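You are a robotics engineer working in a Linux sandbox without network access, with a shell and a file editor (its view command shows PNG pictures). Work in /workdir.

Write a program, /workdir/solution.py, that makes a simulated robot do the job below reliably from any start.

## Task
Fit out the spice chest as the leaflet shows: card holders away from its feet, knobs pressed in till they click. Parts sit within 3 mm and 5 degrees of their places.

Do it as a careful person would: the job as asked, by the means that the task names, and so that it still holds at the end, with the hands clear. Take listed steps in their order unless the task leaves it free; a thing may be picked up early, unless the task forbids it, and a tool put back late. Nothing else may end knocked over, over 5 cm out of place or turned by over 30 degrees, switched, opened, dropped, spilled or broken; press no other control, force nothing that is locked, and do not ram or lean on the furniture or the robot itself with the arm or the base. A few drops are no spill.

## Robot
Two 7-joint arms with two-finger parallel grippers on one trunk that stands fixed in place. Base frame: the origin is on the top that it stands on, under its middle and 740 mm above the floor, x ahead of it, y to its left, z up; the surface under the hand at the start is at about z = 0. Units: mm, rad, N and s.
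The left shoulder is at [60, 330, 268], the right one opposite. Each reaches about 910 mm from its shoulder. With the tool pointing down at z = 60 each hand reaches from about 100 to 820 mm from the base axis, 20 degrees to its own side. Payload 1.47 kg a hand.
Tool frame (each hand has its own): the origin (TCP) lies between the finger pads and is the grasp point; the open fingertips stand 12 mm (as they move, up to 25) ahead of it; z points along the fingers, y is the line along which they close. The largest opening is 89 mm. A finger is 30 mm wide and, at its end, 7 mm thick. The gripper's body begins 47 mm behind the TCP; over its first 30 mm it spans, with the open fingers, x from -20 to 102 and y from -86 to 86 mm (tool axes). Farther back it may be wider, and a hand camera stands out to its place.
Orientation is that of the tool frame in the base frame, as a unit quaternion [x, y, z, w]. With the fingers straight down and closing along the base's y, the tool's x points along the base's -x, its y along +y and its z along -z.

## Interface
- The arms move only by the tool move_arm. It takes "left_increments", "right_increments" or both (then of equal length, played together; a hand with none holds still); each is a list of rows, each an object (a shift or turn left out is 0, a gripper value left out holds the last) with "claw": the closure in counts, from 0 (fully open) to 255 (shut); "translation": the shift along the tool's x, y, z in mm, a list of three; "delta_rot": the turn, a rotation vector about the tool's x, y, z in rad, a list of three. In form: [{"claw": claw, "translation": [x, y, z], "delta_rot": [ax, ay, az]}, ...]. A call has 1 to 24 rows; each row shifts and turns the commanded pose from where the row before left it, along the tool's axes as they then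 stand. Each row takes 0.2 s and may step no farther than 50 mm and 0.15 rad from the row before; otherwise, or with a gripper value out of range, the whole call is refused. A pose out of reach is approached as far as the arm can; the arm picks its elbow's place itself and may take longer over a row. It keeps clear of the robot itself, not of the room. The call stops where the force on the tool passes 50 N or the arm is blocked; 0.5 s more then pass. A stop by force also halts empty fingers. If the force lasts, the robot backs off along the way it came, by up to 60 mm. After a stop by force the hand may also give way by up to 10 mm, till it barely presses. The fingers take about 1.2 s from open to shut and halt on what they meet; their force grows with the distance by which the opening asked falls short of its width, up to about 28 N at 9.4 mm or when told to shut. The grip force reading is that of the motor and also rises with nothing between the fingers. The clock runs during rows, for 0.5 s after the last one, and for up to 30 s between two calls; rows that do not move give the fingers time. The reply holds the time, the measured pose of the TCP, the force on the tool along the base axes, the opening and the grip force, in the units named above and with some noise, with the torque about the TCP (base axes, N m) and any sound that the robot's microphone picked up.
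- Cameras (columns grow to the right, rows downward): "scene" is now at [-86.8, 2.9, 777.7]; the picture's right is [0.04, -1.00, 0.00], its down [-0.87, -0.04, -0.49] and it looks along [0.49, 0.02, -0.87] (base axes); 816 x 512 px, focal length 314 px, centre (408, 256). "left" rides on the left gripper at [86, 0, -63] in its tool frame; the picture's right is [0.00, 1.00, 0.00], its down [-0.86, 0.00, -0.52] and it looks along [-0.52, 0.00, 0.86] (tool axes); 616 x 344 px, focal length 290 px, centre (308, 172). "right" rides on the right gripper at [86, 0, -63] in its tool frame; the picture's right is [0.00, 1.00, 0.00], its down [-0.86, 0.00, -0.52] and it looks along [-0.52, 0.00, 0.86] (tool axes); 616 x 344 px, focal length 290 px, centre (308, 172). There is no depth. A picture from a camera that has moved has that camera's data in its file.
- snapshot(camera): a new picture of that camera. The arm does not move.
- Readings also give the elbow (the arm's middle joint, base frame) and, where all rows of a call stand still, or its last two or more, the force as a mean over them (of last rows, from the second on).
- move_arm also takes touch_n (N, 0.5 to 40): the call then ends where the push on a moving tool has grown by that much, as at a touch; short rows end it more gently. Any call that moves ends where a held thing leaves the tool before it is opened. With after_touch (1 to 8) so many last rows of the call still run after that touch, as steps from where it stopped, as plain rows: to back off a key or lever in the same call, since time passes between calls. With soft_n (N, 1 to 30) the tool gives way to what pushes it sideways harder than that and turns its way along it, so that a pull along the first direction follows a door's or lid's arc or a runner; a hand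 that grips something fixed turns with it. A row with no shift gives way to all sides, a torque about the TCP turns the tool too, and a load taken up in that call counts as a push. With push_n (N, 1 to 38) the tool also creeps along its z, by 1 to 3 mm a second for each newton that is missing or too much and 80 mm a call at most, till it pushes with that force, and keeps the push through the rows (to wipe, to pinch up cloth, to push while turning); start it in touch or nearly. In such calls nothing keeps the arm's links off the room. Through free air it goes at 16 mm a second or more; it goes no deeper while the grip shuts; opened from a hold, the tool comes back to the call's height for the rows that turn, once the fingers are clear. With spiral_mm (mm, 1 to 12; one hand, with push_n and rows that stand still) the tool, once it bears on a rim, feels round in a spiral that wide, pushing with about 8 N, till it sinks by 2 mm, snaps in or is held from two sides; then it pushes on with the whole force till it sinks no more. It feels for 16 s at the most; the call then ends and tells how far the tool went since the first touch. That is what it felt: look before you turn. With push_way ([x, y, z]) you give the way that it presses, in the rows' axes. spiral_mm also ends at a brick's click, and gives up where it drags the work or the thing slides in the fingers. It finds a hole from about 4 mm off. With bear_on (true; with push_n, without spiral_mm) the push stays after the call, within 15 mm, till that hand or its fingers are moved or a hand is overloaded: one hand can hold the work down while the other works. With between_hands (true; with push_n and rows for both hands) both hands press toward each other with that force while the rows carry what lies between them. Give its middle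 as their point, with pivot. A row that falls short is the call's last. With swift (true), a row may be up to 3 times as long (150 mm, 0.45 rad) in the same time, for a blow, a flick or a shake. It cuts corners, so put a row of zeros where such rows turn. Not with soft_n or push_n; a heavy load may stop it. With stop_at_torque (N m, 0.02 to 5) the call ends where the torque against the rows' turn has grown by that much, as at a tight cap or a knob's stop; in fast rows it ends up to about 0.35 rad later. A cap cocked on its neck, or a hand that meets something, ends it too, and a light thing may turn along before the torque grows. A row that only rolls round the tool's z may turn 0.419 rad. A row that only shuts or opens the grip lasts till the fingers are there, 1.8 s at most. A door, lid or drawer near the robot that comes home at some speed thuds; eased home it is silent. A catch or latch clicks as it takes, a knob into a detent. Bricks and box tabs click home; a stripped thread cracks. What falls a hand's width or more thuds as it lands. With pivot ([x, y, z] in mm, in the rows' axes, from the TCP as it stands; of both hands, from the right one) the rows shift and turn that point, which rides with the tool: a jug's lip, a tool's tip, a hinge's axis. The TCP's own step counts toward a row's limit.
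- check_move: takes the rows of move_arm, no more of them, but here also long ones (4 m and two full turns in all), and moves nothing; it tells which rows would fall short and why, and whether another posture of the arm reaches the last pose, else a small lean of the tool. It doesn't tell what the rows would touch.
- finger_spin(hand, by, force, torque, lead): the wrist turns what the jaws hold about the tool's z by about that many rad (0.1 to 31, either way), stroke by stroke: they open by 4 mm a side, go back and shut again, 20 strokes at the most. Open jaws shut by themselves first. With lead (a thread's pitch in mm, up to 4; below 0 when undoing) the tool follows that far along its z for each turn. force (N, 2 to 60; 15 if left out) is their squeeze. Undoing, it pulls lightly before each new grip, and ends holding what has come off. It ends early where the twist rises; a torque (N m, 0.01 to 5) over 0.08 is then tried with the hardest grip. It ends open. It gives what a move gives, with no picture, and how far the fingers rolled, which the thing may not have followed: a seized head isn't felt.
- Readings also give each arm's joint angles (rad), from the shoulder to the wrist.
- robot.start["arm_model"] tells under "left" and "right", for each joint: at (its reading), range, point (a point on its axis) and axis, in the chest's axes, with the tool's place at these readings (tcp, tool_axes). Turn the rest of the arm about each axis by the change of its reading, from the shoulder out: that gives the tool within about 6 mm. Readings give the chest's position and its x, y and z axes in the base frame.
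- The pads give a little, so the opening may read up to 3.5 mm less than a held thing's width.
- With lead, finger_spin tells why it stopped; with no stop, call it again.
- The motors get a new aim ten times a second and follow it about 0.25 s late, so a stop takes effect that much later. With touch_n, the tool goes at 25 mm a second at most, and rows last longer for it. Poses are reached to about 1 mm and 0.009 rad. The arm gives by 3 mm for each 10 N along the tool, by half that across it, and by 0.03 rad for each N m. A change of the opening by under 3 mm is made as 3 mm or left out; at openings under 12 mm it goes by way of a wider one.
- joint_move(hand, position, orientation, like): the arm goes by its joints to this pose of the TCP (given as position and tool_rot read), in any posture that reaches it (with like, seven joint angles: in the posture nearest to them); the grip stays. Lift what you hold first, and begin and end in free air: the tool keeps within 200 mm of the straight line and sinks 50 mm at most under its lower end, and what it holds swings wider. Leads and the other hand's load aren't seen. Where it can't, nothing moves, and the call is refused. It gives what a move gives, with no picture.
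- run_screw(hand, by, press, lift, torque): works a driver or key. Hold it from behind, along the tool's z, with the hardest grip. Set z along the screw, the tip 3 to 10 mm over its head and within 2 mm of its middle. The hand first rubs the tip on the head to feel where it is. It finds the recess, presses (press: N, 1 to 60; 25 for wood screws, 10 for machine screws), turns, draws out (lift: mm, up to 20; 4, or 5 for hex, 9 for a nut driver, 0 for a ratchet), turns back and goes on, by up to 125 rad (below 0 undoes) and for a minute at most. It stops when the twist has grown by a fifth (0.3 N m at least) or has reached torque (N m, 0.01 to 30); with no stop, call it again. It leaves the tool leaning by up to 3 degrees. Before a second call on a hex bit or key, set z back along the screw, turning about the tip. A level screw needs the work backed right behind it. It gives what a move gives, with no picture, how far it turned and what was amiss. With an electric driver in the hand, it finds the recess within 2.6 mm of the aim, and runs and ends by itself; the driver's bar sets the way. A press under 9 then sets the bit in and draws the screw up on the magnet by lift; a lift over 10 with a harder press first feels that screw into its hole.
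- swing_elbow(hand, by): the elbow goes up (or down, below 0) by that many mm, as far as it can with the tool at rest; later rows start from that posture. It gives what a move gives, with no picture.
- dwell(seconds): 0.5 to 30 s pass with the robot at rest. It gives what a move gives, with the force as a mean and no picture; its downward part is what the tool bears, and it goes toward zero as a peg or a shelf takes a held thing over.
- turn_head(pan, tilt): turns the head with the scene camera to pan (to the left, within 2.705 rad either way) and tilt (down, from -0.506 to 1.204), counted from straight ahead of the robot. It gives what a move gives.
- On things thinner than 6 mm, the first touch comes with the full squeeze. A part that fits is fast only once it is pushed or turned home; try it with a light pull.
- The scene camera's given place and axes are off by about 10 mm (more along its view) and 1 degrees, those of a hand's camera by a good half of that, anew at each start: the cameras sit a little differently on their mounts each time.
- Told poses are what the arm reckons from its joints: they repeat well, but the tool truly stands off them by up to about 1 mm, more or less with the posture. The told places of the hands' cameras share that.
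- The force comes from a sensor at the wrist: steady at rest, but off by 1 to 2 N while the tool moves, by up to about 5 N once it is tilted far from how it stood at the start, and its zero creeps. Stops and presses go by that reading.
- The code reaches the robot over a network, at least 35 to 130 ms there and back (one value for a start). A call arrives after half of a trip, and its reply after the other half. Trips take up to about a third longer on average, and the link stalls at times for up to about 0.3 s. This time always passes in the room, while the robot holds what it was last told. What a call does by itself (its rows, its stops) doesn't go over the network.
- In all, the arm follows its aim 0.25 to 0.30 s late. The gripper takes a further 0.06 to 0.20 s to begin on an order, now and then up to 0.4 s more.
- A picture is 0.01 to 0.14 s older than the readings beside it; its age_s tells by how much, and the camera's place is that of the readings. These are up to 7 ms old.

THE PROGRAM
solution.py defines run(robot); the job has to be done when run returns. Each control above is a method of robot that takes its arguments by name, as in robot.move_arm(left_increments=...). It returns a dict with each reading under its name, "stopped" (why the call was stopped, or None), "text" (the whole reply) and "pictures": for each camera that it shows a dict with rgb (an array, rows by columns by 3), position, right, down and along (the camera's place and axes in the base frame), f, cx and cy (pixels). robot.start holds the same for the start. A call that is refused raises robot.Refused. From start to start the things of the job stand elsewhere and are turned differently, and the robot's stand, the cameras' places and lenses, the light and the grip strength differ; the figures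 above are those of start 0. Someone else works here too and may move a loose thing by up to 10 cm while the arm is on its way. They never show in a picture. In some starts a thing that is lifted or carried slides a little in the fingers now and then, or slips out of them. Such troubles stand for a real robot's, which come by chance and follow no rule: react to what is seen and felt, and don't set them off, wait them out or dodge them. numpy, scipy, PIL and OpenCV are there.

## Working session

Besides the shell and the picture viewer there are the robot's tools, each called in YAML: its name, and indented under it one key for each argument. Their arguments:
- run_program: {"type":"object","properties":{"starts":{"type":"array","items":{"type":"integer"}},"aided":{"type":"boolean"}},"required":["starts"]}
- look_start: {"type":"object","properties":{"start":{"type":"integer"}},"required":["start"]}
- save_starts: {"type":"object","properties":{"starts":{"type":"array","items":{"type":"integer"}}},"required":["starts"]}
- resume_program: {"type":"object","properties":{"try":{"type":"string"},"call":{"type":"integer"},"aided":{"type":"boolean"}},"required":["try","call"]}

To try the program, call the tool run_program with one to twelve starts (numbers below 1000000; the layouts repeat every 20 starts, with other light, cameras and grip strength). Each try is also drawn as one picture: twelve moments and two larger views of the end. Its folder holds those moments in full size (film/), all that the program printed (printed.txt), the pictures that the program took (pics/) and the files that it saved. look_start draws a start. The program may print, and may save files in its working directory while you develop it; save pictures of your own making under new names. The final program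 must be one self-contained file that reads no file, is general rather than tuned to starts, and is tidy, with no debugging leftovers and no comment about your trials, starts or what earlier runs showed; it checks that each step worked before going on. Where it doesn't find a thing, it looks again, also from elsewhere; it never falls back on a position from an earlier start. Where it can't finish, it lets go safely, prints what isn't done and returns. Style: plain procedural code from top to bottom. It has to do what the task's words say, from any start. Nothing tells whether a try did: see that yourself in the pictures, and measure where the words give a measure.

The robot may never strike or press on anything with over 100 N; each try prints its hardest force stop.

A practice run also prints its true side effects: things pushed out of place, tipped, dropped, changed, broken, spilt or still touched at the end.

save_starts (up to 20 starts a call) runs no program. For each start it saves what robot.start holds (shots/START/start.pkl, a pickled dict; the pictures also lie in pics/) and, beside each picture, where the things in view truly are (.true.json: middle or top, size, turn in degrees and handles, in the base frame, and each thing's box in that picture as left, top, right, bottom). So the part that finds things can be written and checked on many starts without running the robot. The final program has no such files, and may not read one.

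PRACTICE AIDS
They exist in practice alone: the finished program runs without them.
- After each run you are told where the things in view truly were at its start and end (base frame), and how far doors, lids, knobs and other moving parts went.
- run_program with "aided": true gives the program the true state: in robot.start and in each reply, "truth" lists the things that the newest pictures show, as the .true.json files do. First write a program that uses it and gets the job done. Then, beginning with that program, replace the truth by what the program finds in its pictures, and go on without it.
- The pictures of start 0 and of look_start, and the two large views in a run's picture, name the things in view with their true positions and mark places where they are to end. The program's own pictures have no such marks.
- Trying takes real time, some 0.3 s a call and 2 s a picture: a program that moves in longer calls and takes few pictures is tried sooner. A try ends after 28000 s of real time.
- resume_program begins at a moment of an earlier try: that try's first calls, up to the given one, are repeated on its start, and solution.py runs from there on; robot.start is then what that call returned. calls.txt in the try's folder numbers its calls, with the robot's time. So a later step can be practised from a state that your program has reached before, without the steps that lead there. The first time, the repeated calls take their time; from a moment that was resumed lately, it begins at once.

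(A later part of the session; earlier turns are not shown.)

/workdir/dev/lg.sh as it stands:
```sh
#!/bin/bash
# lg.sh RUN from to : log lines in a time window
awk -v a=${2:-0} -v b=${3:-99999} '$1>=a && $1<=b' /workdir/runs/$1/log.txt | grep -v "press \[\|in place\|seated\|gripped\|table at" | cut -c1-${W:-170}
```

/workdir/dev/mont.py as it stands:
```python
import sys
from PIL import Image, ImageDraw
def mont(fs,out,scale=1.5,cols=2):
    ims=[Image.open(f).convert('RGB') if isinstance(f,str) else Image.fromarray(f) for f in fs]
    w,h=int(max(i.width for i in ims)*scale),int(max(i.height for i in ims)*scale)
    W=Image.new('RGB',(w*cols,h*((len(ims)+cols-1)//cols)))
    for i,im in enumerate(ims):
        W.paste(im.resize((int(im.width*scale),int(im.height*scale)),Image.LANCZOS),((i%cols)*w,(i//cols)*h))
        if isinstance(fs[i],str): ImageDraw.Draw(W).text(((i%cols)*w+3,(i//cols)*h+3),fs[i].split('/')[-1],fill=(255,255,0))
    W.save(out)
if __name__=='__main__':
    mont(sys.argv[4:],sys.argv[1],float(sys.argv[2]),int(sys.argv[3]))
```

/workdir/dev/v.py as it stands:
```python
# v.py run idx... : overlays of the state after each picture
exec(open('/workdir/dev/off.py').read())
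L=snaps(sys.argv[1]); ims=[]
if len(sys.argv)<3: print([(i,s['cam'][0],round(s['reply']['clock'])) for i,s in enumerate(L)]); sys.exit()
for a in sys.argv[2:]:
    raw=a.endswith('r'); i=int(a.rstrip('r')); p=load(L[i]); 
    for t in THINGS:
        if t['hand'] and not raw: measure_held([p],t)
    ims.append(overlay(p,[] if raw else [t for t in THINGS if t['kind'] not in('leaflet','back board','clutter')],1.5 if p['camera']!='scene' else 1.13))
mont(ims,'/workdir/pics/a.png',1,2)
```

run_program:
  starts: [2,3,5,6,7,8,9,11,12,13]

```text
start 2: the program ran to its end; ended at 668 s after 314 calls; force stops 0; side effects: none; picture: runs/023_start2/film.png
truly, at the start (base frame, mm): long divider middle [135.0, 145.0, 43.0], turned 0.0 degrees; short divider middle [135.0, 15.0, 43.0], turned 0.0 degrees; short divider middle [135.0, 80.0, 43.0], turned 0.0 degrees; deep drawer middle [526.0, -139.0, 37.0], turned -158.0 degrees; deep drawer middle [599.0, -30.0, 37.0], turned 88.0 degrees; deep drawer middle [847.0, 216.0, 37.0], turned -87.0 degrees; shallow drawer middle [683.0, 316.0, 37.0], turned 11.0 degrees; shallow drawer middle [785.0, -86.0, 37.0], turned -4.0 degrees; shallow drawer middle [760.0, 16.0, 37.0], turned 133.0 degrees; turned knob middle [390.0, 167.0, 8.0], turned -86.0 degrees; turned knob middle [561.0, 186.0, 8.0], turned 169.0 degrees; turned knob middle [762.0, 163.0, 8.0], turned 18.0 degrees; turned knob middle [291.0, 198.0, 8.0], turned 153.0 degrees; turned knob middle [677.0, 126.0, 8.0], turned 66.0 degrees; turned knob middle [842.0, 124.0, 8.0], turned 84.0 degrees; leaflet middle [394.0, 341.0, 133.0], turned 2.0 degrees
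truly, at the end (base frame, mm): long divider middle [400.0, 48.0, 42.0], turned 0.0 degrees; short divider middle [370.0, 40.0, 42.0], turned 90.0 degrees; short divider middle [430.0, 40.0, 42.0], turned 90.0 degrees; deep drawer middle [400.0, 15.0, 42.0], turned 0.0 degrees; deep drawer middle [340.0, 14.0, 42.0], turned 0.0 degrees; deep drawer middle [773.0, 194.0, 40.0], turned -107.0 degrees; shallow drawer middle [683.0, 316.0, 37.0], turned 11.0 degrees; shallow drawer middle [785.0, -86.0, 37.0], turned -4.0 degrees; shallow drawer middle [760.0, 16.0, 37.0], turned 133.0 degrees; turned knob middle [390.0, 167.0, 8.0], turned -86.0 degrees; turned knob middle [561.0, 186.0, 8.0], turned 169.0 degrees; turned knob middle [291.0, 198.0, 8.0], turned 153.0 degrees; turned knob middle [677.0, 126.0, 8.0], turned 66.0 degrees; turned knob middle [842.0, 124.0, 8.0], turned 84.0 degrees
Trying again: the deep drawer slipped out of the fingers.
Stopped, because no deep drawer is to be found. Not fitted: deep drawer, shallow drawer, shallow drawer, shallow drawer, knob, knob, knob, knob, knob, knob.

start 3: the program ran to its end; ended at 1500 s after 810 calls; force stops 0; side effects: none; picture: runs/023_start3/film.png
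truly, at the start (base frame, mm): long divider middle [135.0, 145.0, 43.0], turned 0.0 degrees; short divider middle [135.0, 15.0, 43.0], turned 0.0 degrees; short divider middle [135.0, 80.0, 43.0], turned 0.0 degrees; deep drawer middle [623.0, 25.0, 37.0], turned 72.0 degrees; deep drawer middle [725.0, 10.0, 37.0], turned -173.0 degrees; deep drawer middle [878.0, 169.0, 37.0], turned 72.0 degrees; shallow drawer middle [299.0, 157.0, 37.0], turned -4.0 degrees; shallow drawer middle [791.0, 218.0, 37.0], turned -94.0 degrees; shallow drawer middle [710.0, 90.0, 37.0], turned -4.0 degrees; turned knob middle [609.0, -76.0, 8.0], turned -45.0 degrees; turned knob middle [769.0, 279.0, 8.0], turned -19.0 degrees; turned knob middle [857.0, 58.0, 8.0], turned 54.0 degrees; turned knob middle [579.0, 122.0, 8.0], turned 62.0 degrees; turned knob middle [708.0, -50.0, 8.0], turned 36.0 degrees; turned knob middle [638.0, -40.0, 8.0], turned 173.0 degrees; leaflet middle [352.0, 333.0, 133.0], turned -1.0 degrees
truly, at the end (base frame, mm): long divider middle [400.0, 48.0, 42.0], turned 0.0 degrees; short divider middle [370.0, 40.0, 42.0], turned 90.0 degrees; short divider middle [430.0, 40.0, 42.0], turned 90.0 degrees; deep drawer middle [340.0, 14.0, 42.0], turned 0.0 degrees; deep drawer middle [459.0, 14.0, 42.0], turned 0.0 degrees; deep drawer middle [400.0, 14.0, 42.0], turned 0.0 degrees; shallow drawer middle [341.0, 74.0, 42.0], turned 0.0 degrees; shallow drawer middle [460.0, 73.0, 42.0], turned 0.0 degrees; shallow drawer middle [400.0, 74.0, 42.0], turned 0.0 degrees; turned knob middle [459.0, 10.0, 86.0], turned -135.0 degrees; turned knob middle [340.0, 10.0, 86.0], turned -173.0 degrees; turned knob middle [460.0, 69.0, 86.0], turned -104.0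 degrees; turned knob middle [400.0, 70.0, 86.0], turned -134.0 degrees; turned knob middle [400.0, 10.0, 86.0], turned -164.0 degrees; turned knob middle [341.0, 70.0, 86.0], turned -166.0 degrees
Trying again: the fingers did not get hold of the knob.
The chest is fitted out.

start 5: the program ran to its end; ended at 1000 s after 405 calls; force stops 0; side effects: none; picture: runs/023_start5/film.png
truly, at the start (base frame, mm): long divider middle [643.0, 297.0, 43.0], turned -135.0 degrees; short divider middle [552.0, 389.0, 43.0], turned -135.0 degrees; short divider middle [598.0, 343.0, 43.0], turned -135.0 degrees; deep drawer middle [140.0, 142.0, 37.0], turned 108.0 degrees; deep drawer middle [137.0, -33.0, 37.0], turned 131.0 degrees; deep drawer middle [278.0, -3.0, 37.0], turned 146.0 degrees; shallow drawer middle [174.0, -109.0, 37.0], turned 142.0 degrees; shallow drawer middle [80.0, -227.0, 37.0], turned 150.0 degrees; shallow drawer middle [380.0, -241.0, 37.0], turned -132.0 degrees; turned knob middle [213.0, -161.0, 8.0], turned 170.0 degrees; turned knob middle [404.0, -139.0, 8.0], turned -104.0 degrees; turned knob middle [206.0, 73.0, 8.0], turned 72.0 degrees; turned knob middle [354.0, -149.0, 8.0], turned 12.0 degrees; turned knob middle [62.0, -130.0, 8.0], turned 112.0 degrees; turned knob middle [358.0, 14.0, 8.0], turned -9.0 degrees; spice chest middle [380.0, 185.0, 42.0], turned -135.0 degrees
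truly, at the end (base frame, mm): long divider middle [388.0, 178.0, 42.0], turned -135.0 degrees; short divider middle [403.0, 205.0, 42.0], turned -45.0 degrees; short divider middle [360.0, 162.0, 42.0], turned -45.0 degrees; deep drawer middle [321.0, 160.0, 42.0], turned -135.0 degrees; deep drawer middle [364.0, 202.0, 42.0], turned -135.0 degrees; deep drawer middle [406.0, 245.0, 42.0], turned -135.0 degrees; shallow drawer middle [406.0, 160.0, 42.0], turned -135.0 degrees; shallow drawer middle [80.0, -227.0, 37.0], turned 150.0 degrees; shallow drawer middle [449.0, 202.0, 42.0], turned -135.0 degrees; turned knob middle [213.0, -161.0, 8.0], turned 170.0 degrees; turned knob middle [404.0, -139.0, 8.0], turned -104.0 degrees; turned knob middle [206.0, 73.0, 8.0], turned 72.0 degrees; turned knob middle [354.0, -149.0, 8.0], turned 12.0 degrees; turned knob middle [62.0, -130.0, 8.0], turned 112.0 degrees; turned knob middle [358.0, 14.0, 8.0], turned -9.0 degrees
Stopped, because no shallow drawer is to be found. Not fitted: shallow drawer, knob, knob, knob, knob, knob, knob.

start 6: the program ran to its end; ended at 1377 s after 847 calls; force stops 0; side effects: none; picture: runs/023_start6/film.png
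truly, at the start (base frame, mm): long divider middle [345.0, 565.0, 43.0], turned -90.0 degrees; short divider middle [280.0, 565.0, 43.0], turned -90.0 degrees; deep drawer middle [289.0, 107.0, 37.0], turned -88.0 degrees; deep drawer middle [92.0, 107.0, 37.0], turned -68.0 degrees; deep drawer middle [144.0, -179.0, 37.0], turned -131.0 degrees; shallow drawer middle [388.0, 357.0, 37.0], turned 94.0 degrees; shallow drawer middle [218.0, 25.0, 37.0], turned -73.0 degrees; shallow drawer middle [420.0, -162.0, 37.0], turned -132.0 degrees; turned knob middle [416.0, -17.0, 25.0], turned -74.0 degrees; turned knob middle [113.0, 200.0, 8.0], turned 115.0 degrees; turned knob middle [386.0, 106.0, 8.0], turned 148.0 degrees; turned knob middle [436.0, -81.0, 8.0], turned -67.0 degrees; turned knob middle [505.0, 52.0, 8.0], turned -22.0 degrees; turned knob middle [355.0, 168.0, 8.0], turned 64.0 degrees; leaflet middle [537.0, 357.0, 133.0], turned -91.0 degrees; spice chest middle [238.0, 300.0, 42.0], turned -90.0 degrees
truly, at the end (base frame, mm): long divider middle [248.0, 300.0, 42.0], turned 90.0 degrees; short divider middle [240.0, 330.0, 42.0], turned 0.0 degrees; short divider middle [240.0, 270.0, 42.0], turned 0.0 degrees; deep drawer middle [215.0, 241.0, 42.0], turned -90.0 degrees; deep drawer middle [214.0, 360.0, 42.0], turned -90.0 degrees; deep drawer middle [215.0, 300.0, 42.0], turned -90.0 degrees; shallow drawer middle [275.0, 360.0, 42.0], turned -90.0 degrees; shallow drawer middle [274.0, 241.0, 42.0], turned -90.0 degrees; shallow drawer middle [274.0, 300.0, 42.0], turned -90.0 degrees; turned knob middle [211.0, 241.0, 86.0], turned -8.0 degrees; turned knob middle [270.0, 300.0, 86.0], turned -74.0 degrees; turned knob middle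 [270.0, 241.0, 86.0], turned -74.0 degrees; turned knob middle [271.0, 360.0, 86.0], turned 15.0 degrees; turned knob middle [210.0, 360.0, 86.0], turned -13.0 degrees; turned knob middle [211.0, 300.0, 86.0], turned -75.0 degrees
Trying again: the left arm does not take the posture.
Trying again: the left arm does not take the posture.
Trying again: the long divider is no longer where it was.
Trying again: the long divider is no longer where it was.
Trying again: the knob slipped out of the fingers.
The chest is fitted out.

start 7: the program ran to its end; ended at 51 s after 22 calls; force stops 0; side effects: none; picture: runs/023_start7/film.png
truly, at the start (base frame, mm): long divider middle [135.0, 145.0, 43.0], turned 0.0 degrees; short divider middle [135.0, 15.0, 43.0], turned 0.0 degrees; short divider middle [135.0, 80.0, 43.0], turned 0.0 degrees; deep drawer middle [586.0, 8.0, 37.0], turned 25.0 degrees; deep drawer middle [568.0, -146.0, 37.0], turned -157.0 degrees; deep drawer middle [832.0, -85.0, 37.0], turned -62.0 degrees; shallow drawer middle [677.0, 332.0, 37.0], turned 7.0 degrees; shallow drawer middle [565.0, 110.0, 37.0], turned 105.0 degrees; shallow drawer middle [716.0, 8.0, 37.0], turned -33.0 degrees; turned knob middle [514.0, -74.0, 8.0], turned -71.0 degrees; turned knob middle [811.0, 203.0, 8.0], turned -140.0 degrees; turned knob middle [763.0, 246.0, 8.0], turned 78.0 degrees; turned knob middle [649.0, 105.0, 8.0], turned -65.0 degrees; turned knob middle [826.0, 159.0, 8.0], turned 103.0 degrees; turned knob middle [538.0, 187.0, 8.0], turned 175.0 degrees; leaflet middle [360.0, 326.0, 133.0], turned -2.0 degrees
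truly, at the end (base frame, mm): long divider middle [135.0, 145.0, 43.0], turned 0.0 degrees; short divider middle [135.0, 15.0, 43.0], turned 0.0 degrees; short divider middle [135.0, 80.0, 43.0], turned 0.0 degrees; deep drawer middle [586.0, 8.0, 37.0], turned 25.0 degrees; deep drawer middle [568.0, -146.0, 37.0], turned -157.0 degrees; deep drawer middle [832.0, -85.0, 37.0], turned -62.0 degrees; shallow drawer middle [677.0, 332.0, 37.0], turned 7.0 degrees; shallow drawer middle [565.0, 110.0, 37.0], turned 105.0 degrees; shallow drawer middle [716.0, 8.0, 37.0], turned -33.0 degrees; turned knob middle [514.0, -74.0, 8.0], turned -71.0 degrees; turned knob middle [811.0, 203.0, 8.0], turned -140.0 degrees; turned knob middle [763.0, 246.0, 8.0], turned 78.0 degrees; turned knob middle [826.0, 159.0, 8.0], turned 103.0 degrees; turned knob middle [538.0, 187.0, 8.0], turned 175.0 degrees
Stopped, because the left hand's camera does not show the chest. Not fitted: long divider, short divider, short divider, deep drawer, deep drawer, deep drawer, shallow drawer, shallow drawer, shallow drawer, knob, knob, knob, knob, knob, knob.

start 8: the program ran to its end; ended at 1106 s after 698 calls; force stops 0; side effects: none; picture: runs/023_start8/film.png
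truly, at the start (base frame, mm): long divider middle [679.0, 332.0, 43.0], turned -135.0 degrees; short divider middle [587.0, 424.0, 43.0], turned -135.0 degrees; short divider middle [633.0, 378.0, 43.0], turned -135.0 degrees; deep drawer middle [208.0, 240.0, 37.0], turned 85.0 degrees; deep drawer middle [188.0, 30.0, 37.0], turned -27.0 degrees; deep drawer middle [108.0, -135.0, 37.0], turned -150.0 degrees; shallow drawer middle [466.0, 43.0, 37.0], turned 47.0 degrees; shallow drawer middle [295.0, 55.0, 37.0], turned 71.0 degrees; shallow drawer middle [125.0, 95.0, 37.0], turned 146.0 degrees; turned knob middle [367.0, -162.0, 8.0], turned -87.0 degrees; turned knob middle [236.0, -75.0, 8.0], turned -85.0 degrees; turned knob middle [419.0, -162.0, 9.0], turned 71.0 degrees; turned knob middle [386.0, -199.0, 8.0], turned -137.0 degrees; turned knob middle [334.0, -219.0, 8.0], turned -156.0 degrees; turned knob middle [261.0, -191.0, 8.0], turned -105.0 degrees; spice chest middle [416.0, 221.0, 42.0], turned -135.0 degrees
truly, at the end (base frame, mm): long divider middle [422.0, 214.0, 42.0], turned -135.0 degrees; short divider middle [438.0, 241.0, 42.0], turned -45.0 degrees; short divider middle [396.0, 199.0, 42.0], turned -45.0 degrees; deep drawer middle [440.0, 280.0, 42.0], turned -135.0 degrees; deep drawer middle [356.0, 196.0, 42.0], turned -135.0 degrees; deep drawer middle [398.0, 238.0, 42.0], turned -135.0 degrees; shallow drawer middle [398.0, 153.0, 42.0], turned -135.0 degrees; shallow drawer middle [441.0, 196.0, 42.0], turned -135.0 degrees; shallow drawer middle [483.0, 237.0, 42.0], turned -135.0 degrees; turned knob middle [438.0, 199.0, 86.0], turned 150.0 degrees; turned knob middle [480.0, 240.0, 86.0], turned 58.0 degrees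; turned knob middle [437.0, 283.0, 86.0], turned 89.0 degrees; turned knob middle [395.0, 156.0, 86.0], turned 122.0 degrees; turned knob middle [353.0, 199.0, 86.0], turned -149.0 degrees; turned knob middle [396.0, 241.0, 86.0], turned 152.0 degrees
The chest is fitted out.

start 9: the program ran to its end; ended at 1217 s after 762 calls; force stops 0; side effects: none; picture: runs/023_start9/film.png
truly, at the start (base frame, mm): long divider middle [643.0, 297.0, 43.0], turned -135.0 degrees; short divider middle [551.0, 389.0, 43.0], turned -135.0 degrees; short divider middle [597.0, 343.0, 43.0], turned -135.0 degrees; deep drawer middle [209.0, 236.0, 37.0], turned -77.0 degrees; deep drawer middle [182.0, 116.0, 37.0], turned 5.0 degrees; deep drawer middle [110.0, -206.0, 37.0], turned -45.0 degrees; shallow drawer middle [498.0, 122.0, 37.0], turned -31.0 degrees; shallow drawer middle [120.0, -2.0, 37.0], turned 17.0 degrees; shallow drawer middle [407.0, -293.0, 37.0], turned 156.0 degrees; turned knob middle [292.0, 0.0, 8.0], turned -136.0 degrees; turned knob middle [331.0, 52.0, 8.0], turned 176.0 degrees; turned knob middle [84.0, -101.0, 8.0], turned -164.0 degrees; turned knob middle [172.0, -45.0, 8.0], turned -16.0 degrees; turned knob middle [338.0, -170.0, 8.0], turned -172.0 degrees; turned knob middle [447.0, 80.0, 8.0], turned 37.0 degrees; spice chest middle [380.0, 185.0, 42.0], turned -135.0 degrees
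truly, at the end (base frame, mm): long divider middle [387.0, 178.0, 42.0], turned -135.0 degrees; short divider middle [402.0, 205.0, 42.0], turned -45.0 degrees; short divider middle [360.0, 162.0, 42.0], turned -45.0 degrees; deep drawer middle [405.0, 244.0, 42.0], turned -135.0 degrees; deep drawer middle [363.0, 202.0, 42.0], turned -135.0 degrees; deep drawer middle [321.0, 159.0, 42.0], turned -135.0 degrees; shallow drawer middle [405.0, 159.0, 42.0], turned -135.0 degrees; shallow drawer middle [362.0, 117.0, 42.0], turned -135.0 degrees; shallow drawer middle [447.0, 201.0, 42.0], turned -135.0 degrees; turned knob middle [402.0, 247.0, 86.0], turned -180.0 degrees; turned knob middle [359.0, 120.0, 86.0], turned 151.0 degrees; turned knob middle [360.0, 205.0, 86.0], turned 60.0 degrees; turned knob middle [402.0, 162.0, 86.0], turned 31.0 degrees; turned knob middle [318.0, 162.0, 86.0], turned -90.0 degrees; turned knob middle [444.0, 204.0, 86.0], turned 30.0 degrees
Trying again: the right arm cannot swing there.
The chest is fitted out.

start 11: the program ran to its end; ended at 528 s after 318 calls; force stops 0; side effects: none; picture: runs/023_start11/film.png
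truly, at the start (base frame, mm): long divider middle [135.0, 145.0, 43.0], turned 0.0 degrees; short divider middle [135.0, 15.0, 43.0], turned 0.0 degrees; short divider middle [135.0, 80.0, 43.0], turned 0.0 degrees; deep drawer middle [395.0, -166.0, 37.0], turned 109.0 degrees; deep drawer middle [768.0, 364.0, 37.0], turned 162.0 degrees; deep drawer middle [747.0, -57.0, 37.0], turned 14.0 degrees; shallow drawer middle [558.0, -100.0, 37.0], turned 19.0 degrees; shallow drawer middle [839.0, 116.0, 37.0], turned -56.0 degrees; shallow drawer middle [568.0, -17.0, 37.0], turned 55.0 degrees; turned knob middle [410.0, -76.0, 8.0], turned -160.0 degrees; turned knob middle [551.0, 104.0, 8.0], turned -154.0 degrees; turned knob middle [583.0, 191.0, 8.0], turned 41.0 degrees; turned knob middle [811.0, 210.0, 8.0], turned -45.0 degrees; turned knob middle [683.0, 285.0, 8.0], turned 122.0 degrees; turned knob middle [398.0, 186.0, 8.0], turned 174.0 degrees; leaflet middle [366.0, 333.0, 133.0], turned 3.0 degrees
truly, at the end (base frame, mm): long divider middle [401.0, 48.0, 42.0], turned 0.0 degrees; short divider middle [371.0, 40.0, 42.0], turned 90.0 degrees; short divider middle [431.0, 40.0, 42.0], turned 90.0 degrees; deep drawer middle [341.0, 15.0, 42.0], turned 0.0 degrees; deep drawer middle [837.0, 299.0, 27.0], turned 85.0 degrees; deep drawer middle [401.0, 14.0, 42.0], turned 0.0 degrees; shallow drawer middle [558.0, -100.0, 37.0], turned 19.0 degrees; shallow drawer middle [839.0, 116.0, 37.0], turned -56.0 degrees; shallow drawer middle [568.0, -17.0, 37.0], turned 55.0 degrees; turned knob middle [410.0, -76.0, 8.0], turned -160.0 degrees; turned knob middle [551.0, 104.0, 8.0], turned -154.0 degrees; turned knob middle [583.0, 191.0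, 8.0], turned 41.0 degrees; turned knob middle [811.0, 210.0, 8.0], turned -45.0 degrees; turned knob middle [683.0, 285.0, 8.0], turned 122.0 degrees; turned knob middle [398.0, 186.0, 8.0], turned 174.0 degrees
Trying again: the deep drawer slipped out of the fingers.
Trying again: no way to handle the deep drawer where it lies.
Trying again: no way to handle the deep drawer where it lies.
Trying again: no way to handle the deep drawer where it lies.
Trying again: no way to handle the deep drawer where it lies.
Trying again: no way to handle the deep drawer where it lies.
Trying again: no way to handle the deep drawer where it lies.
Trying again: no way to handle the deep drawer where it lies.
Trying again: no way to handle the deep drawer where it lies.
Trying again: no way to handle the deep drawer where it lies.
Trying again: no way to handle the deep drawer where it lies.
Trying again: no way to handle the deep drawer where it lies.
Stopped, because the deep drawer did not get into its place. Not fitted: deep drawer, shallow drawer, shallow drawer, shallow drawer, knob, knob, knob, knob, knob, knob.

start 12: the program ran to its end; ended at 1052 s after 700 calls; force stops 0; side effects: none; picture: runs/023_start12/film.png
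truly, at the start (base frame, mm): long divider middle [714.0, 297.0, 43.0], turned -135.0 degrees; short divider middle [622.0, 389.0, 43.0], turned -135.0 degrees; short divider middle [668.0, 343.0, 43.0], turned -135.0 degrees; deep drawer middle [302.0, 99.0, 37.0], turned -127.0 degrees; deep drawer middle [502.0, 43.0, 37.0], turned -145.0 degrees; deep drawer middle [390.0, -224.0, 37.0], turned -61.0 degrees; shallow drawer middle [268.0, 287.0, 37.0], turned -170.0 degrees; shallow drawer middle [101.0, -98.0, 37.0], turned -21.0 degrees; shallow drawer middle [313.0, -20.0, 37.0], turned -131.0 degrees; turned knob middle [424.0, 34.0, 8.0], turned 53.0 degrees; turned knob middle [299.0, -199.0, 8.0], turned 166.0 degrees; turned knob middle [189.0, 55.0, 8.0], turned 127.0 degrees; turned knob middle [177.0, -20.0, 8.0], turned -98.0 degrees; turned knob middle [359.0, 39.0, 8.0], turned -101.0 degrees; turned knob middle [233.0, 117.0, 8.0], turned 10.0 degrees; spice chest middle [451.0, 185.0, 42.0], turned -135.0 degrees
truly, at the end (base frame, mm): long divider middle [459.0, 178.0, 42.0], turned -135.0 degrees; short divider middle [474.0, 205.0, 42.0], turned -45.0 degrees; short divider middle [432.0, 162.0, 42.0], turned -45.0 degrees; deep drawer middle [477.0, 244.0, 42.0], turned -135.0 degrees; deep drawer middle [392.0, 159.0, 42.0], turned -135.0 degrees; deep drawer middle [434.0, 202.0, 42.0], turned -135.0 degrees; shallow drawer middle [477.0, 160.0, 42.0], turned -135.0 degrees; shallow drawer middle [434.0, 117.0, 42.0], turned -135.0 degrees; shallow drawer middle [520.0, 202.0, 42.0], turned -135.0 degrees; turned knob middle [517.0, 205.0, 86.0], turned 153.0 degrees; turned knob middle [431.0, 205.0, 86.0], turned 179.0 degrees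; turned knob middle [474.0, 162.0, 86.0], turned 121.0 degrees; turned knob middle [389.0, 162.0, 86.0], turned 88.0 degrees; turned knob middle [431.0, 120.0, 86.0], turned 120.0 degrees; turned knob middle [474.0, 247.0, 86.0], turned 28.0 degrees
Trying again: the right arm cannot swing there.
Trying again: the fingers did not get hold of the knob.
The chest is fitted out.

start 13: the program ran to its end; ended at 1043 s after 691 calls; force stops 0; side effects: none; picture: runs/023_start13/film.png
truly, at the start (base frame, mm): long divider middle [714.0, 297.0, 43.0], turned -135.0 degrees; short divider middle [622.0, 389.0, 43.0], turned -135.0 degrees; short divider middle [668.0, 343.0, 43.0], turned -135.0 degrees; deep drawer middle [301.0, 79.0, 37.0], turned -131.0 degrees; deep drawer middle [247.0, 18.0, 37.0], turned -136.0 degrees; deep drawer middle [120.0, 7.0, 37.0], turned -127.0 degrees; shallow drawer middle [236.0, 207.0, 37.0], turned -46.0 degrees; shallow drawer middle [302.0, -52.0, 37.0], turned -135.0 degrees; shallow drawer middle [374.0, -275.0, 37.0], turned -54.0 degrees; turned knob middle [213.0, -140.0, 8.0], turned -40.0 degrees; turned knob middle [465.0, -173.0, 8.0], turned -108.0 degrees; turned knob middle [417.0, -31.0, 8.0], turned -144.0 degrees; turned knob middle [344.0, -20.0, 8.0], turned -39.0 degrees; turned knob middle [277.0, -103.0, 8.0], turned -45.0 degrees; turned knob middle [366.0, 43.0, 8.0], turned -49.0 degrees; spice chest middle [451.0, 185.0, 42.0], turned -135.0 degrees
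truly, at the end (base frame, mm): long divider middle [458.0, 179.0, 42.0], turned -135.0 degrees; short divider middle [474.0, 205.0, 42.0], turned -45.0 degrees; short divider middle [431.0, 163.0, 42.0], turned -45.0 degrees; deep drawer middle [434.0, 203.0, 42.0], turned -135.0 degrees; deep drawer middle [477.0, 245.0, 42.0], turned -135.0 degrees; deep drawer middle [392.0, 160.0, 42.0], turned -135.0 degrees; shallow drawer middle [434.0, 118.0, 42.0], turned -135.0 degrees; shallow drawer middle [476.0, 160.0, 42.0], turned -135.0 degrees; shallow drawer middle [519.0, 202.0, 42.0], turned -135.0 degrees; turned knob middle [389.0, 163.0, 86.0], turned 60.0 degrees; turned knob middle [516.0, 205.0, 86.0], turned -177.0 degrees; turned knob middle [344.0, 205.0, 15.0], turned -95.0 degrees; turned knob middle [474.0, 247.0, 86.0], turned 59.0 degrees; turned knob middle [432.0, 205.0, 86.0], turned 60.0 degrees; turned knob middle [473.0, 162.0, 86.0], turned 30.0 degrees
Trying again: the knob does not stand in its hole.
Trying again: no way to handle the knob where it lies.
Trying again: no way to handle the knob where it lies.
Trying again: no way to handle the knob where it lies.
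Trying again: no way to handle the knob where it lies.
Trying again: no way to handle the knob where it lies.
Trying again: no way to handle the knob where it lies.
Trying again: no way to handle the knob where it lies.
Trying again: no way to handle the knob where it lies.
Trying again: no way to handle the knob where it lies.
Trying again: no way to handle the knob where it lies.
Trying again: no way to handle the knob where it lies.
Trying again: no way to handle the knob where it lies.
Stopped, because the knob did not get into its place. Not fitted: knob.
```

```bash
cd /workdir && W=200 dev/lg.sh 023_start7 && python3 dev/v.py 023_start7 | head -20
```

```text
   8.9 fixture chest 0.75 1.00 (array([401.89,  75.86,  -0.  ]), np.float64(1.1))
   8.9 fixture back board 0.54 0.57 (array([385.08, 482.  ,   0.  ]), np.float64(0.7))
   8.9 fixture leaflet 0.64 0.85 (array([365.61, 271.76,  -0.  ]), np.float64(-0.9))
   8.9 fixture rack 0.69 0.97 (array([143.74, 119.09,  -0.  ]), np.float64(0.2))
   8.9 fixture block 0.90 1.00 (array([674.6 , 236.01,  -0.  ]), np.float64(0.7))
  16.2    chest view left [0.57 0.57]
  21.5    chest view left [0.49 0.58]
  29.2    chest view left [0.55 0.5 ]
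  32.5    chest view left [0.52 0.47]
  36.6    chest view left [0.44 0.57]
  41.4    chest view left [0.51 0.52]
  45.7    chest view left [0.46 0.47]
  45.7 STOPPED the left hand's camera does not show the chest
[(0, 's', 9), (1, 'l', 16), (2, 'l', 22), (3, 'l', 29), (4, 'l', 32), (5, 'l', 37), (6, 'l', 41), (7, 'l', 46)]
```

```bash
cd /workdir && cat dev/v.py dev/off.py; W=200 dev/lg.sh 023_start2 230 | tail -70
```

```text
# v.py run idx... : overlays of the state after each picture
exec(open('/workdir/dev/off.py').read())
L=snaps(sys.argv[1]); ims=[]
if len(sys.argv)<3: print([(i,s['cam'][0],round(s['reply']['clock'])) for i,s in enumerate(L)]); sys.exit()
for a in sys.argv[2:]:
    raw=a.endswith('r'); i=int(a.rstrip('r')); p=load(L[i]); 
    for t in THINGS:
        if t['hand'] and not raw: measure_held([p],t)
    ims.append(overlay(p,[] if raw else [t for t in THINGS if t['kind'] not in('leaflet','back board','clutter')],1.5 if p['camera']!='scene' else 1.13))
mont(ims,'/workdir/pics/a.png',1,2)
# offline helpers: exec the sources, load saved pictures
import sys,glob,json,pickle,time,os
from PIL import Image
for f in sorted(glob.glob('/workdir/src/[0-9]_*.py')): exec(compile(open(f).read(),f,'exec'))
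exec(open('/workdir/dev/debug.py').read())
sys.path.insert(0,'/workdir/dev')
from mont import mont
def start(s):
    st=pickle.load(open(f'/workdir/shots/{s%20}/start.pkl','rb'))
    S.update(blanks=[],eye={h:MOUNT for h in HANDS},reply=dict(st),arms={h:arm_chain(st['arm_model'][h],shift(0,0,268)) for h in HANDS},mount={c:np.zeros(6) for c in ('left','right','scene')})
    THINGS.clear(); return st
MOUNT=np.eye(4); MOUNT[:3,:3]=np.array([[0,1,0],[-0.8545,0,-0.5194],[-0.5194,0,0.8545]]).T; MOUNT[:3,3]=86,0,-63
def pic(f,width=88.7,parked=False):
    j=json.load(open(f[:-4]+'.json')); j['rgb']=np.array(Image.open(f).convert('RGB')); cam=f[:-4].split('_')[-1].rstrip('0123456789')
    if cam in HANDS:
        T=np.eye(4); T[:3,:3]=np.transpose([j['right'],j['down'],j['along']]); T[:3,3]=j['position']; T=T@inv(MOUNT)
        S['reply'][cam+'_position']=T[:3,3]; S['reply'][cam+'_tool_rot']=Rotation.from_matrix(T[:3,:3]).as_quat(); S['reply'][cam+'_grip_width']=width
    if parked:
        for h in HANDS: S['reply'][h+'_joint angles']=PARKED
    p=picture_from(cam,j); p['raw']=j['rgb']; return p
def truth(s):
    out={}
    for c in ('scene','left','right'):
        for t in json.load(open(f'/workdir/shots/{s%20}/pics/000_{c}.true.json'))['things']: out[tuple(t['centre'])]=t
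    return list(out.values())
def mount0():
    S['mount']['left']=np.array([-1.81,-5.89,1.13,.0063,.0002,.0092]); S['mount']['right']=np.array([-1.89,2.04,3.4,.0071,.0101,.0073])
def snaps(run):
    """pictures of a run with the state at each"""
    s=int(run.split('start')[-1]); start(s); L=pickle.load(open(f'/workdir/runs/{run}/snaps.pkl','rb'))
    fs=sorted(f for f in glob.glob(f'/workdir/runs/{run}/pics/*.png') if not f.split('/')[-1].startswith('000_'))
    assert len(fs)>=len(L),(len(fs),len(L))
    for f,sn in zip(fs[len(fs)-len(L):],L): sn['file']=f
    return L
def load(sn,things=True,mount=None):
    S['reply']=sn['reply']; S['mount']=dict(mount or sn['mount']); S['eye']=sn['eye']
    if things: THINGS[:]=[dict(t) for t in sn['things']]
    j=json.load(open(sn['file'][:-4]+'.json')); j['rgb']=np.array(Image.open(sn['file']).convert('RGB'))
    p=picture_from(sn['cam'],j); p['raw']=j['rgb']; return p
 231.6    peck 1 at 52.69 [ 0.4 -0.3  0.6] True
 239.2    peck 2 at -0.71 [ 0.6  0.3 -0.1] False
 248.4    touch 0.12 True
 253.4 DONE short divider
 264.0 inspect deep drawer -> deep drawer 0.89 0.90 [600.04 -29.35  74.  ] [-0. -0.  1.] 88
 264.0 PLAN deep drawer left True 0.45 [600.04 -29.35  74.  ] -> [339.86  14.11  80.  ] lean 0 width 53.00
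 271.3    before grip deep drawer 0.90 1.00 [-0.26 -0.84  1.29] 0.01
 287.3    chest 0.85 [ 0.06 -0.7   0.78] [ 0.07 -0.01 -0.07]
 287.3    held deep drawer 0.71 0.94 [ 0.6  -0.   -0.46] [0.16 0.46 0.01]
 294.7    peck 0 at -0.39 [0.2 0.2 0.1] False
 305.3    touch -0.08 True
 310.4 DONE deep drawer
 321.3 inspect deep drawer -> deep drawer 0.88 0.88 [ 526.57 -139.44   74.  ] [0. 0. 1.] -158
 321.3 PLAN deep drawer left True 0.45 [ 526.57 -139.44   74.  ] -> [399.86  14.21  80.  ] lean 0 width 53.00
 328.5    before grip deep drawer 0.84 1.00 [-0.23 -0.48  1.82] 0.04
 341.0    chest 0.93 [ 0.16 -0.64  0.33] [ 0.08  0.01 -0.07]
 341.0    held deep drawer 0.68 0.88 [-0.49  0.   -0.1 ] [-0.06  0.24  0.01]
 348.6    peck 0 at -0.68 [ 0.2  0.2 -0.1] False
 359.3    touch -0.08 True
 364.3 DONE deep drawer
 374.7 inspect deep drawer -> deep drawer 0.88 0.87 [847.88 215.11  74.  ] [-0. -0.  1.] -87
 374.7 PLAN deep drawer left False 5.40 [847.88 215.11  74.  ] -> [ 400. -200.   74.] lean 30 width 53.00
 380.4    before grip deep drawer 0.86 1.00 [-0.61  0.48  1.22] 0.22
 389.0    STOP: stopped in row 4 (left hand): the held thing left the tool; the commanded pose is now the measured one
 389.0 TROUBLE the deep drawer slipped out of the fingers
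 397.4    part? shallow drawer 0.60 [710.   200.62  37.  ] [685.61 191.57  92.  ] [ 0. -0.  1.]
 404.2 inspect shallow drawer -> shallow drawer 0.82 0.82 [759.02  16.37  74.  ] [ 0. -0.  1.] 133
 406.9 inspect shallow drawer -> shallow drawer 0.84 0.84 [784.9  -85.04  74.  ] [0. 0. 1.] -3
 416.1 inspect shallow drawer -> shallow drawer 0.88 0.88 [682.47 316.72  74.  ] [-0. -0.  1.] 12
 422.7    part? shallow drawer 0.57 [710.   200.62  37.  ] [685.68 191.62  92.  ] [-0. -0.  1.]
 422.7    part? shallow drawer 0.61 [785.  202.5  25. ] [825.04 183.37  26.5 ] [-1.  0. -0.]
 422.7    part? deep drawer 0.68 [695. 195.  25.] [630.29 173.77  18.  ] [ 0.  0. -1.]
 441.3 inspect deep drawer -> shallow drawer 0.64 0.64 [638.94 226.43  22.5 ] [-0. -1.  0.] 0
 459.5 inspect deep drawer -> shallow drawer 0.50 0.64 [641.13 172.53   0.  ] [ 0. -0. -1.] -180
 475.6    part? shallow drawer 0.61 [785. 195.  25.] [743.1  184.55  22.5 ] [ 0. -1. -0.]
 491.0    part? shallow drawer 0.63 [777.5 225.   25. ] [739.72 217.9   26.5 ] [ 1.  0. -0.]
 502.9 inspect shallow drawer -> shallow drawer 0.60 0.59 [805.43 234.18  22.5 ] [ 0.  1. -0.] 151
 513.2 inspect shallow drawer -> deep drawer 0.55 0.59 [736.32 205.06  30.5 ] [ 0. -1.  0.] 72
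 550.8    part? shallow drawer 0.55 [680. 225.  25.] [731.28 223.6   26.5 ] [ 1. -0.  0.]
 631.9    view failed
 664.7 STOPPED no deep drawer is to be found
```

```bash
cd /workdir && python3 dev/v.py 023_start7 0 1 2 3
```

```text
(no output)
```

View /workdir/pics/a.png

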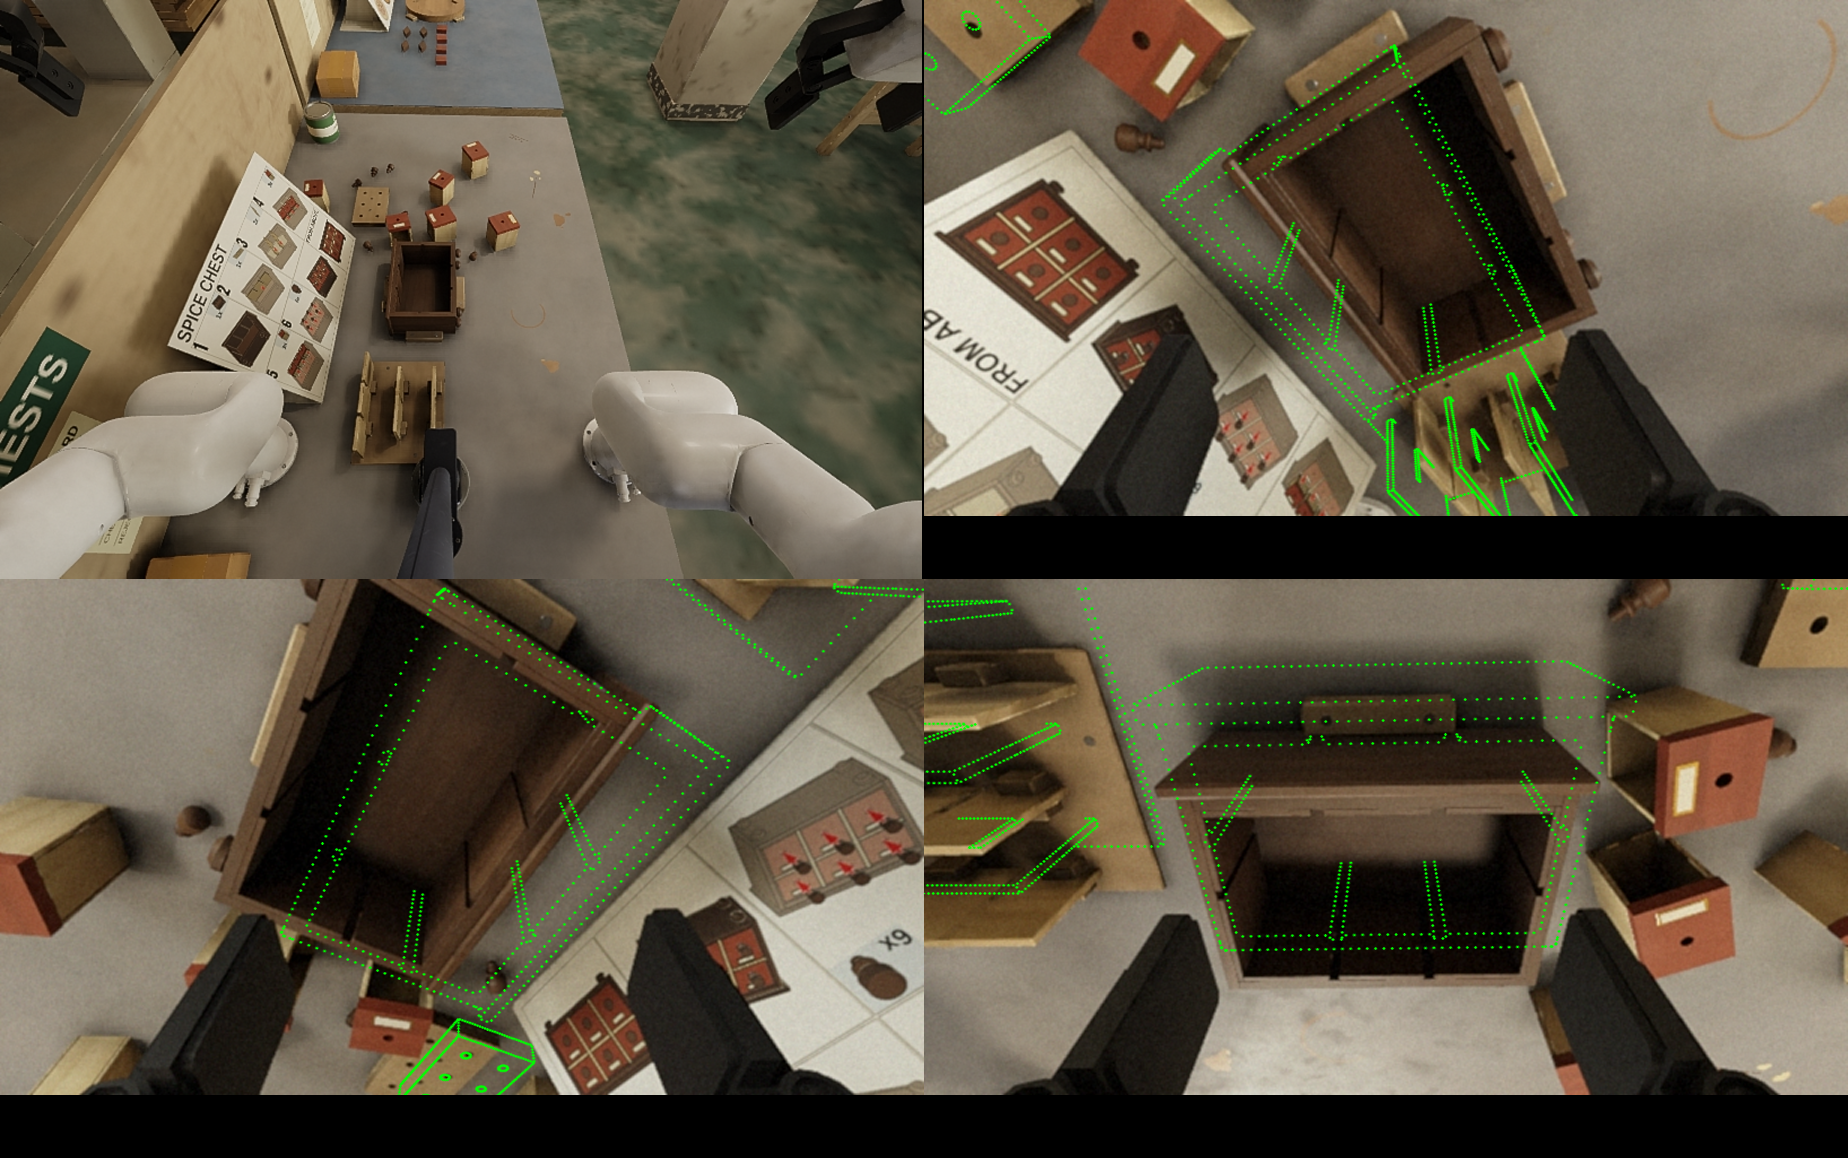

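```bash
cd /workdir && python3 dev/v.py 023_start2 | cut -c1-1500; W=200 dev/lg.sh 023_start11 380 | head -40; python3 dev/v.py 023_start11 | cut -c1-1500
```

```text
[(0, 's', 9), (1, 'l', 15), (2, 'l', 19), (3, 'l', 26), (4, 'l', 29), (5, 'r', 37), (6, 'r', 41), (7, 'r', 43), (8, 'r', 51), (9, 's', 57), (10, 'l', 64), (11, 'r', 72), (12, 's', 78), (13, 'r', 93), (14, 'r', 105), (15, 'l', 108), (16, 'r', 124), (17, 's', 139), (18, 'r', 146), (19, 'r', 158), (20, 'l', 162), (21, 'r', 181), (22, 's', 196), (23, 'r', 205), (24, 'r', 217), (25, 'l', 221), (26, 'r', 244), (27, 's', 258), (28, 'l', 264), (29, 'l', 271), (30, 'l', 287), (31, 'l', 301), (32, 's', 316), (33, 'l', 321), (34, 'l', 328), (35, 'l', 341), (36, 'l', 355), (37, 's', 370), (38, 'l', 375), (39, 'l', 380), (40, 's', 397), (41, 'r', 404), (42, 'r', 407), (43, 'l', 416), (44, 's', 423), (45, 'l', 441), (46, 'l', 460), (47, 'l', 476), (48, 'l', 491), (49, 'l', 503), (50, 'l', 513), (51, 'l', 524), (52, 'l', 551), (53, 'r', 578), (54, 'r', 588), (55, 'r', 600), (56, 'r', 601), (57, 'r', 603), (58, 'r', 614), (59, 'r', 618), (60, 'r', 620), (61, 'l', 627), (62, 'l', 646), (63, 'l', 656), (64, 'r', 665)]
 393.6    chest 0.86 [ 1.84 -0.51  0.35] [ 0.05 -0.04 -0.05]
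 393.6    held deep drawer 0.61 0.84 [ 0.53  0.16 -1.22] [-0.06  0.   -0.  ]
 400.8    peck 0 at -0.73 [-0.7  0.4  0.8] False
 411.0    touch 0.12 True
 415.9 DONE deep drawer
 426.4 inspect deep drawer -> deep drawer 0.89 0.88 [768.43 363.74  74.  ] [-0. -0.  1.] 162
 426.4 PLAN deep drawer left True 1.64 [768.43 363.74  74.  ] -> [459.94  14.27  80.  ] lean 15 width 53.00
 436.2    before grip deep drawer 0.90 1.00 [-0.05  0.44  1.7 ] 0.07
 445.5    STOP: stopped in row 4 (left hand): the held thing left the tool; the commanded pose is now the measured one
 445.5 TROUBLE the deep drawer slipped out of the fingers
 460.1 inspect shallow drawer -> shallow drawer 0.73 0.74 [ 558.43 -101.05   74.  ] [ 0. -0.  1.] 20
 475.3 inspect shallow drawer -> shallow drawer 0.77 0.81 [559.76 -99.1   74.  ] [-0. -0.  1.] 19
 478.5 inspect shallow drawer -> shallow drawer 0.89 0.86 [840.84 116.71  74.  ] [ 0. -0.  1.] -56
 481.6 inspect shallow drawer -> shallow drawer 0.79 0.83 [569.65 -15.31  74.  ] [-0.  0.  1.] 55
 490.5 inspect shallow drawer -> shallow drawer 0.83 0.86 [568.03 -16.98  74.  ] [0. 0. 1.] 56
 496.4    part? deep drawer 0.83 [860. 315.  25.] [864.65 274.21  26.5 ] [ 1. -0.  0.]
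 496.4    part? shallow drawer 0.62 [650. 195.  25.] [623.   177.77  18.  ] [ 0. -0. -1.]
 496.4 TROUBLE no way to handle the deep drawer where it lies
 511.4 TROUBLE no way to handle the deep drawer where it lies
 513.4 TROUBLE no way to handle the deep drawer where it lies
 515.2 TROUBLE no way to handle the deep drawer where it lies
 517.0 TROUBLE no way to handle the deep drawer where it lies
 518.9 TROUBLE no way to handle the deep drawer where it lies
 520.6 TROUBLE no way to handle the deep drawer where it lies
 522.4 TROUBLE no way to handle the deep drawer where it lies
 524.2 TROUBLE no way to handle the deep drawer where it lies
 526.1 TROUBLE no way to handle the deep drawer where it lies
 527.9 TROUBLE no way to handle the deep drawer where it lies
 527.9 STOPPED the deep drawer did not get into its place
[(0, 's', 9), (1, 'l', 17), (2, 'l', 22), (3, 'l', 29), (4, 'l', 32), (5, 'l', 39), (6, 'l', 43), (7, 'l', 47), (8, 'r', 56), (9, 'r', 60), (10, 'r', 63), (11, 'r', 70), (12, 's', 77), (13, 'l', 85), (14, 'r', 95), (15, 's', 100), (16, 'r', 114), (17, 'r', 123), (18, 'l', 127), (19, 'r', 144), (20, 's', 159), (21, 'r', 166), (22, 'r', 177), (23, 'l', 181), (24, 'r', 196), (25, 's', 210), (26, 'r', 217), (27, 'r', 228), (28, 'l', 232), (29, 'r', 248), (30, 's', 263), (31, 'r', 268), (32, 'l', 280), (33, 'l', 296), (34, 'l', 310), (35, 's', 324), (36, 'r', 329), (37, 'r', 336), (38, 'r', 347), (39, 's', 362), (40, 'r', 366), (41, 'l', 378), (42, 'l', 394), (43, 'l', 407), (44, 's', 421), (45, 'l', 426), (46, 'l', 436), (47, 's', 455), (48, 'r', 460), (49, 'l', 475), (50, 'l', 478), (51, 'l', 482), (52, 'r', 490), (53, 's', 496), (54, 's', 511), (55, 's', 513), (56, 's', 515), (57, 's', 517), (58, 's', 519), (59, 's', 521), (60, 's', 522), (61, 's', 524), (62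, 's', 526), (63, 's', 528)]
```

```bash
cd /workdir && python3 dev/v.py 023_start2 39r 40r 47r 49r 50r 48r
```

```text
(no output)
```

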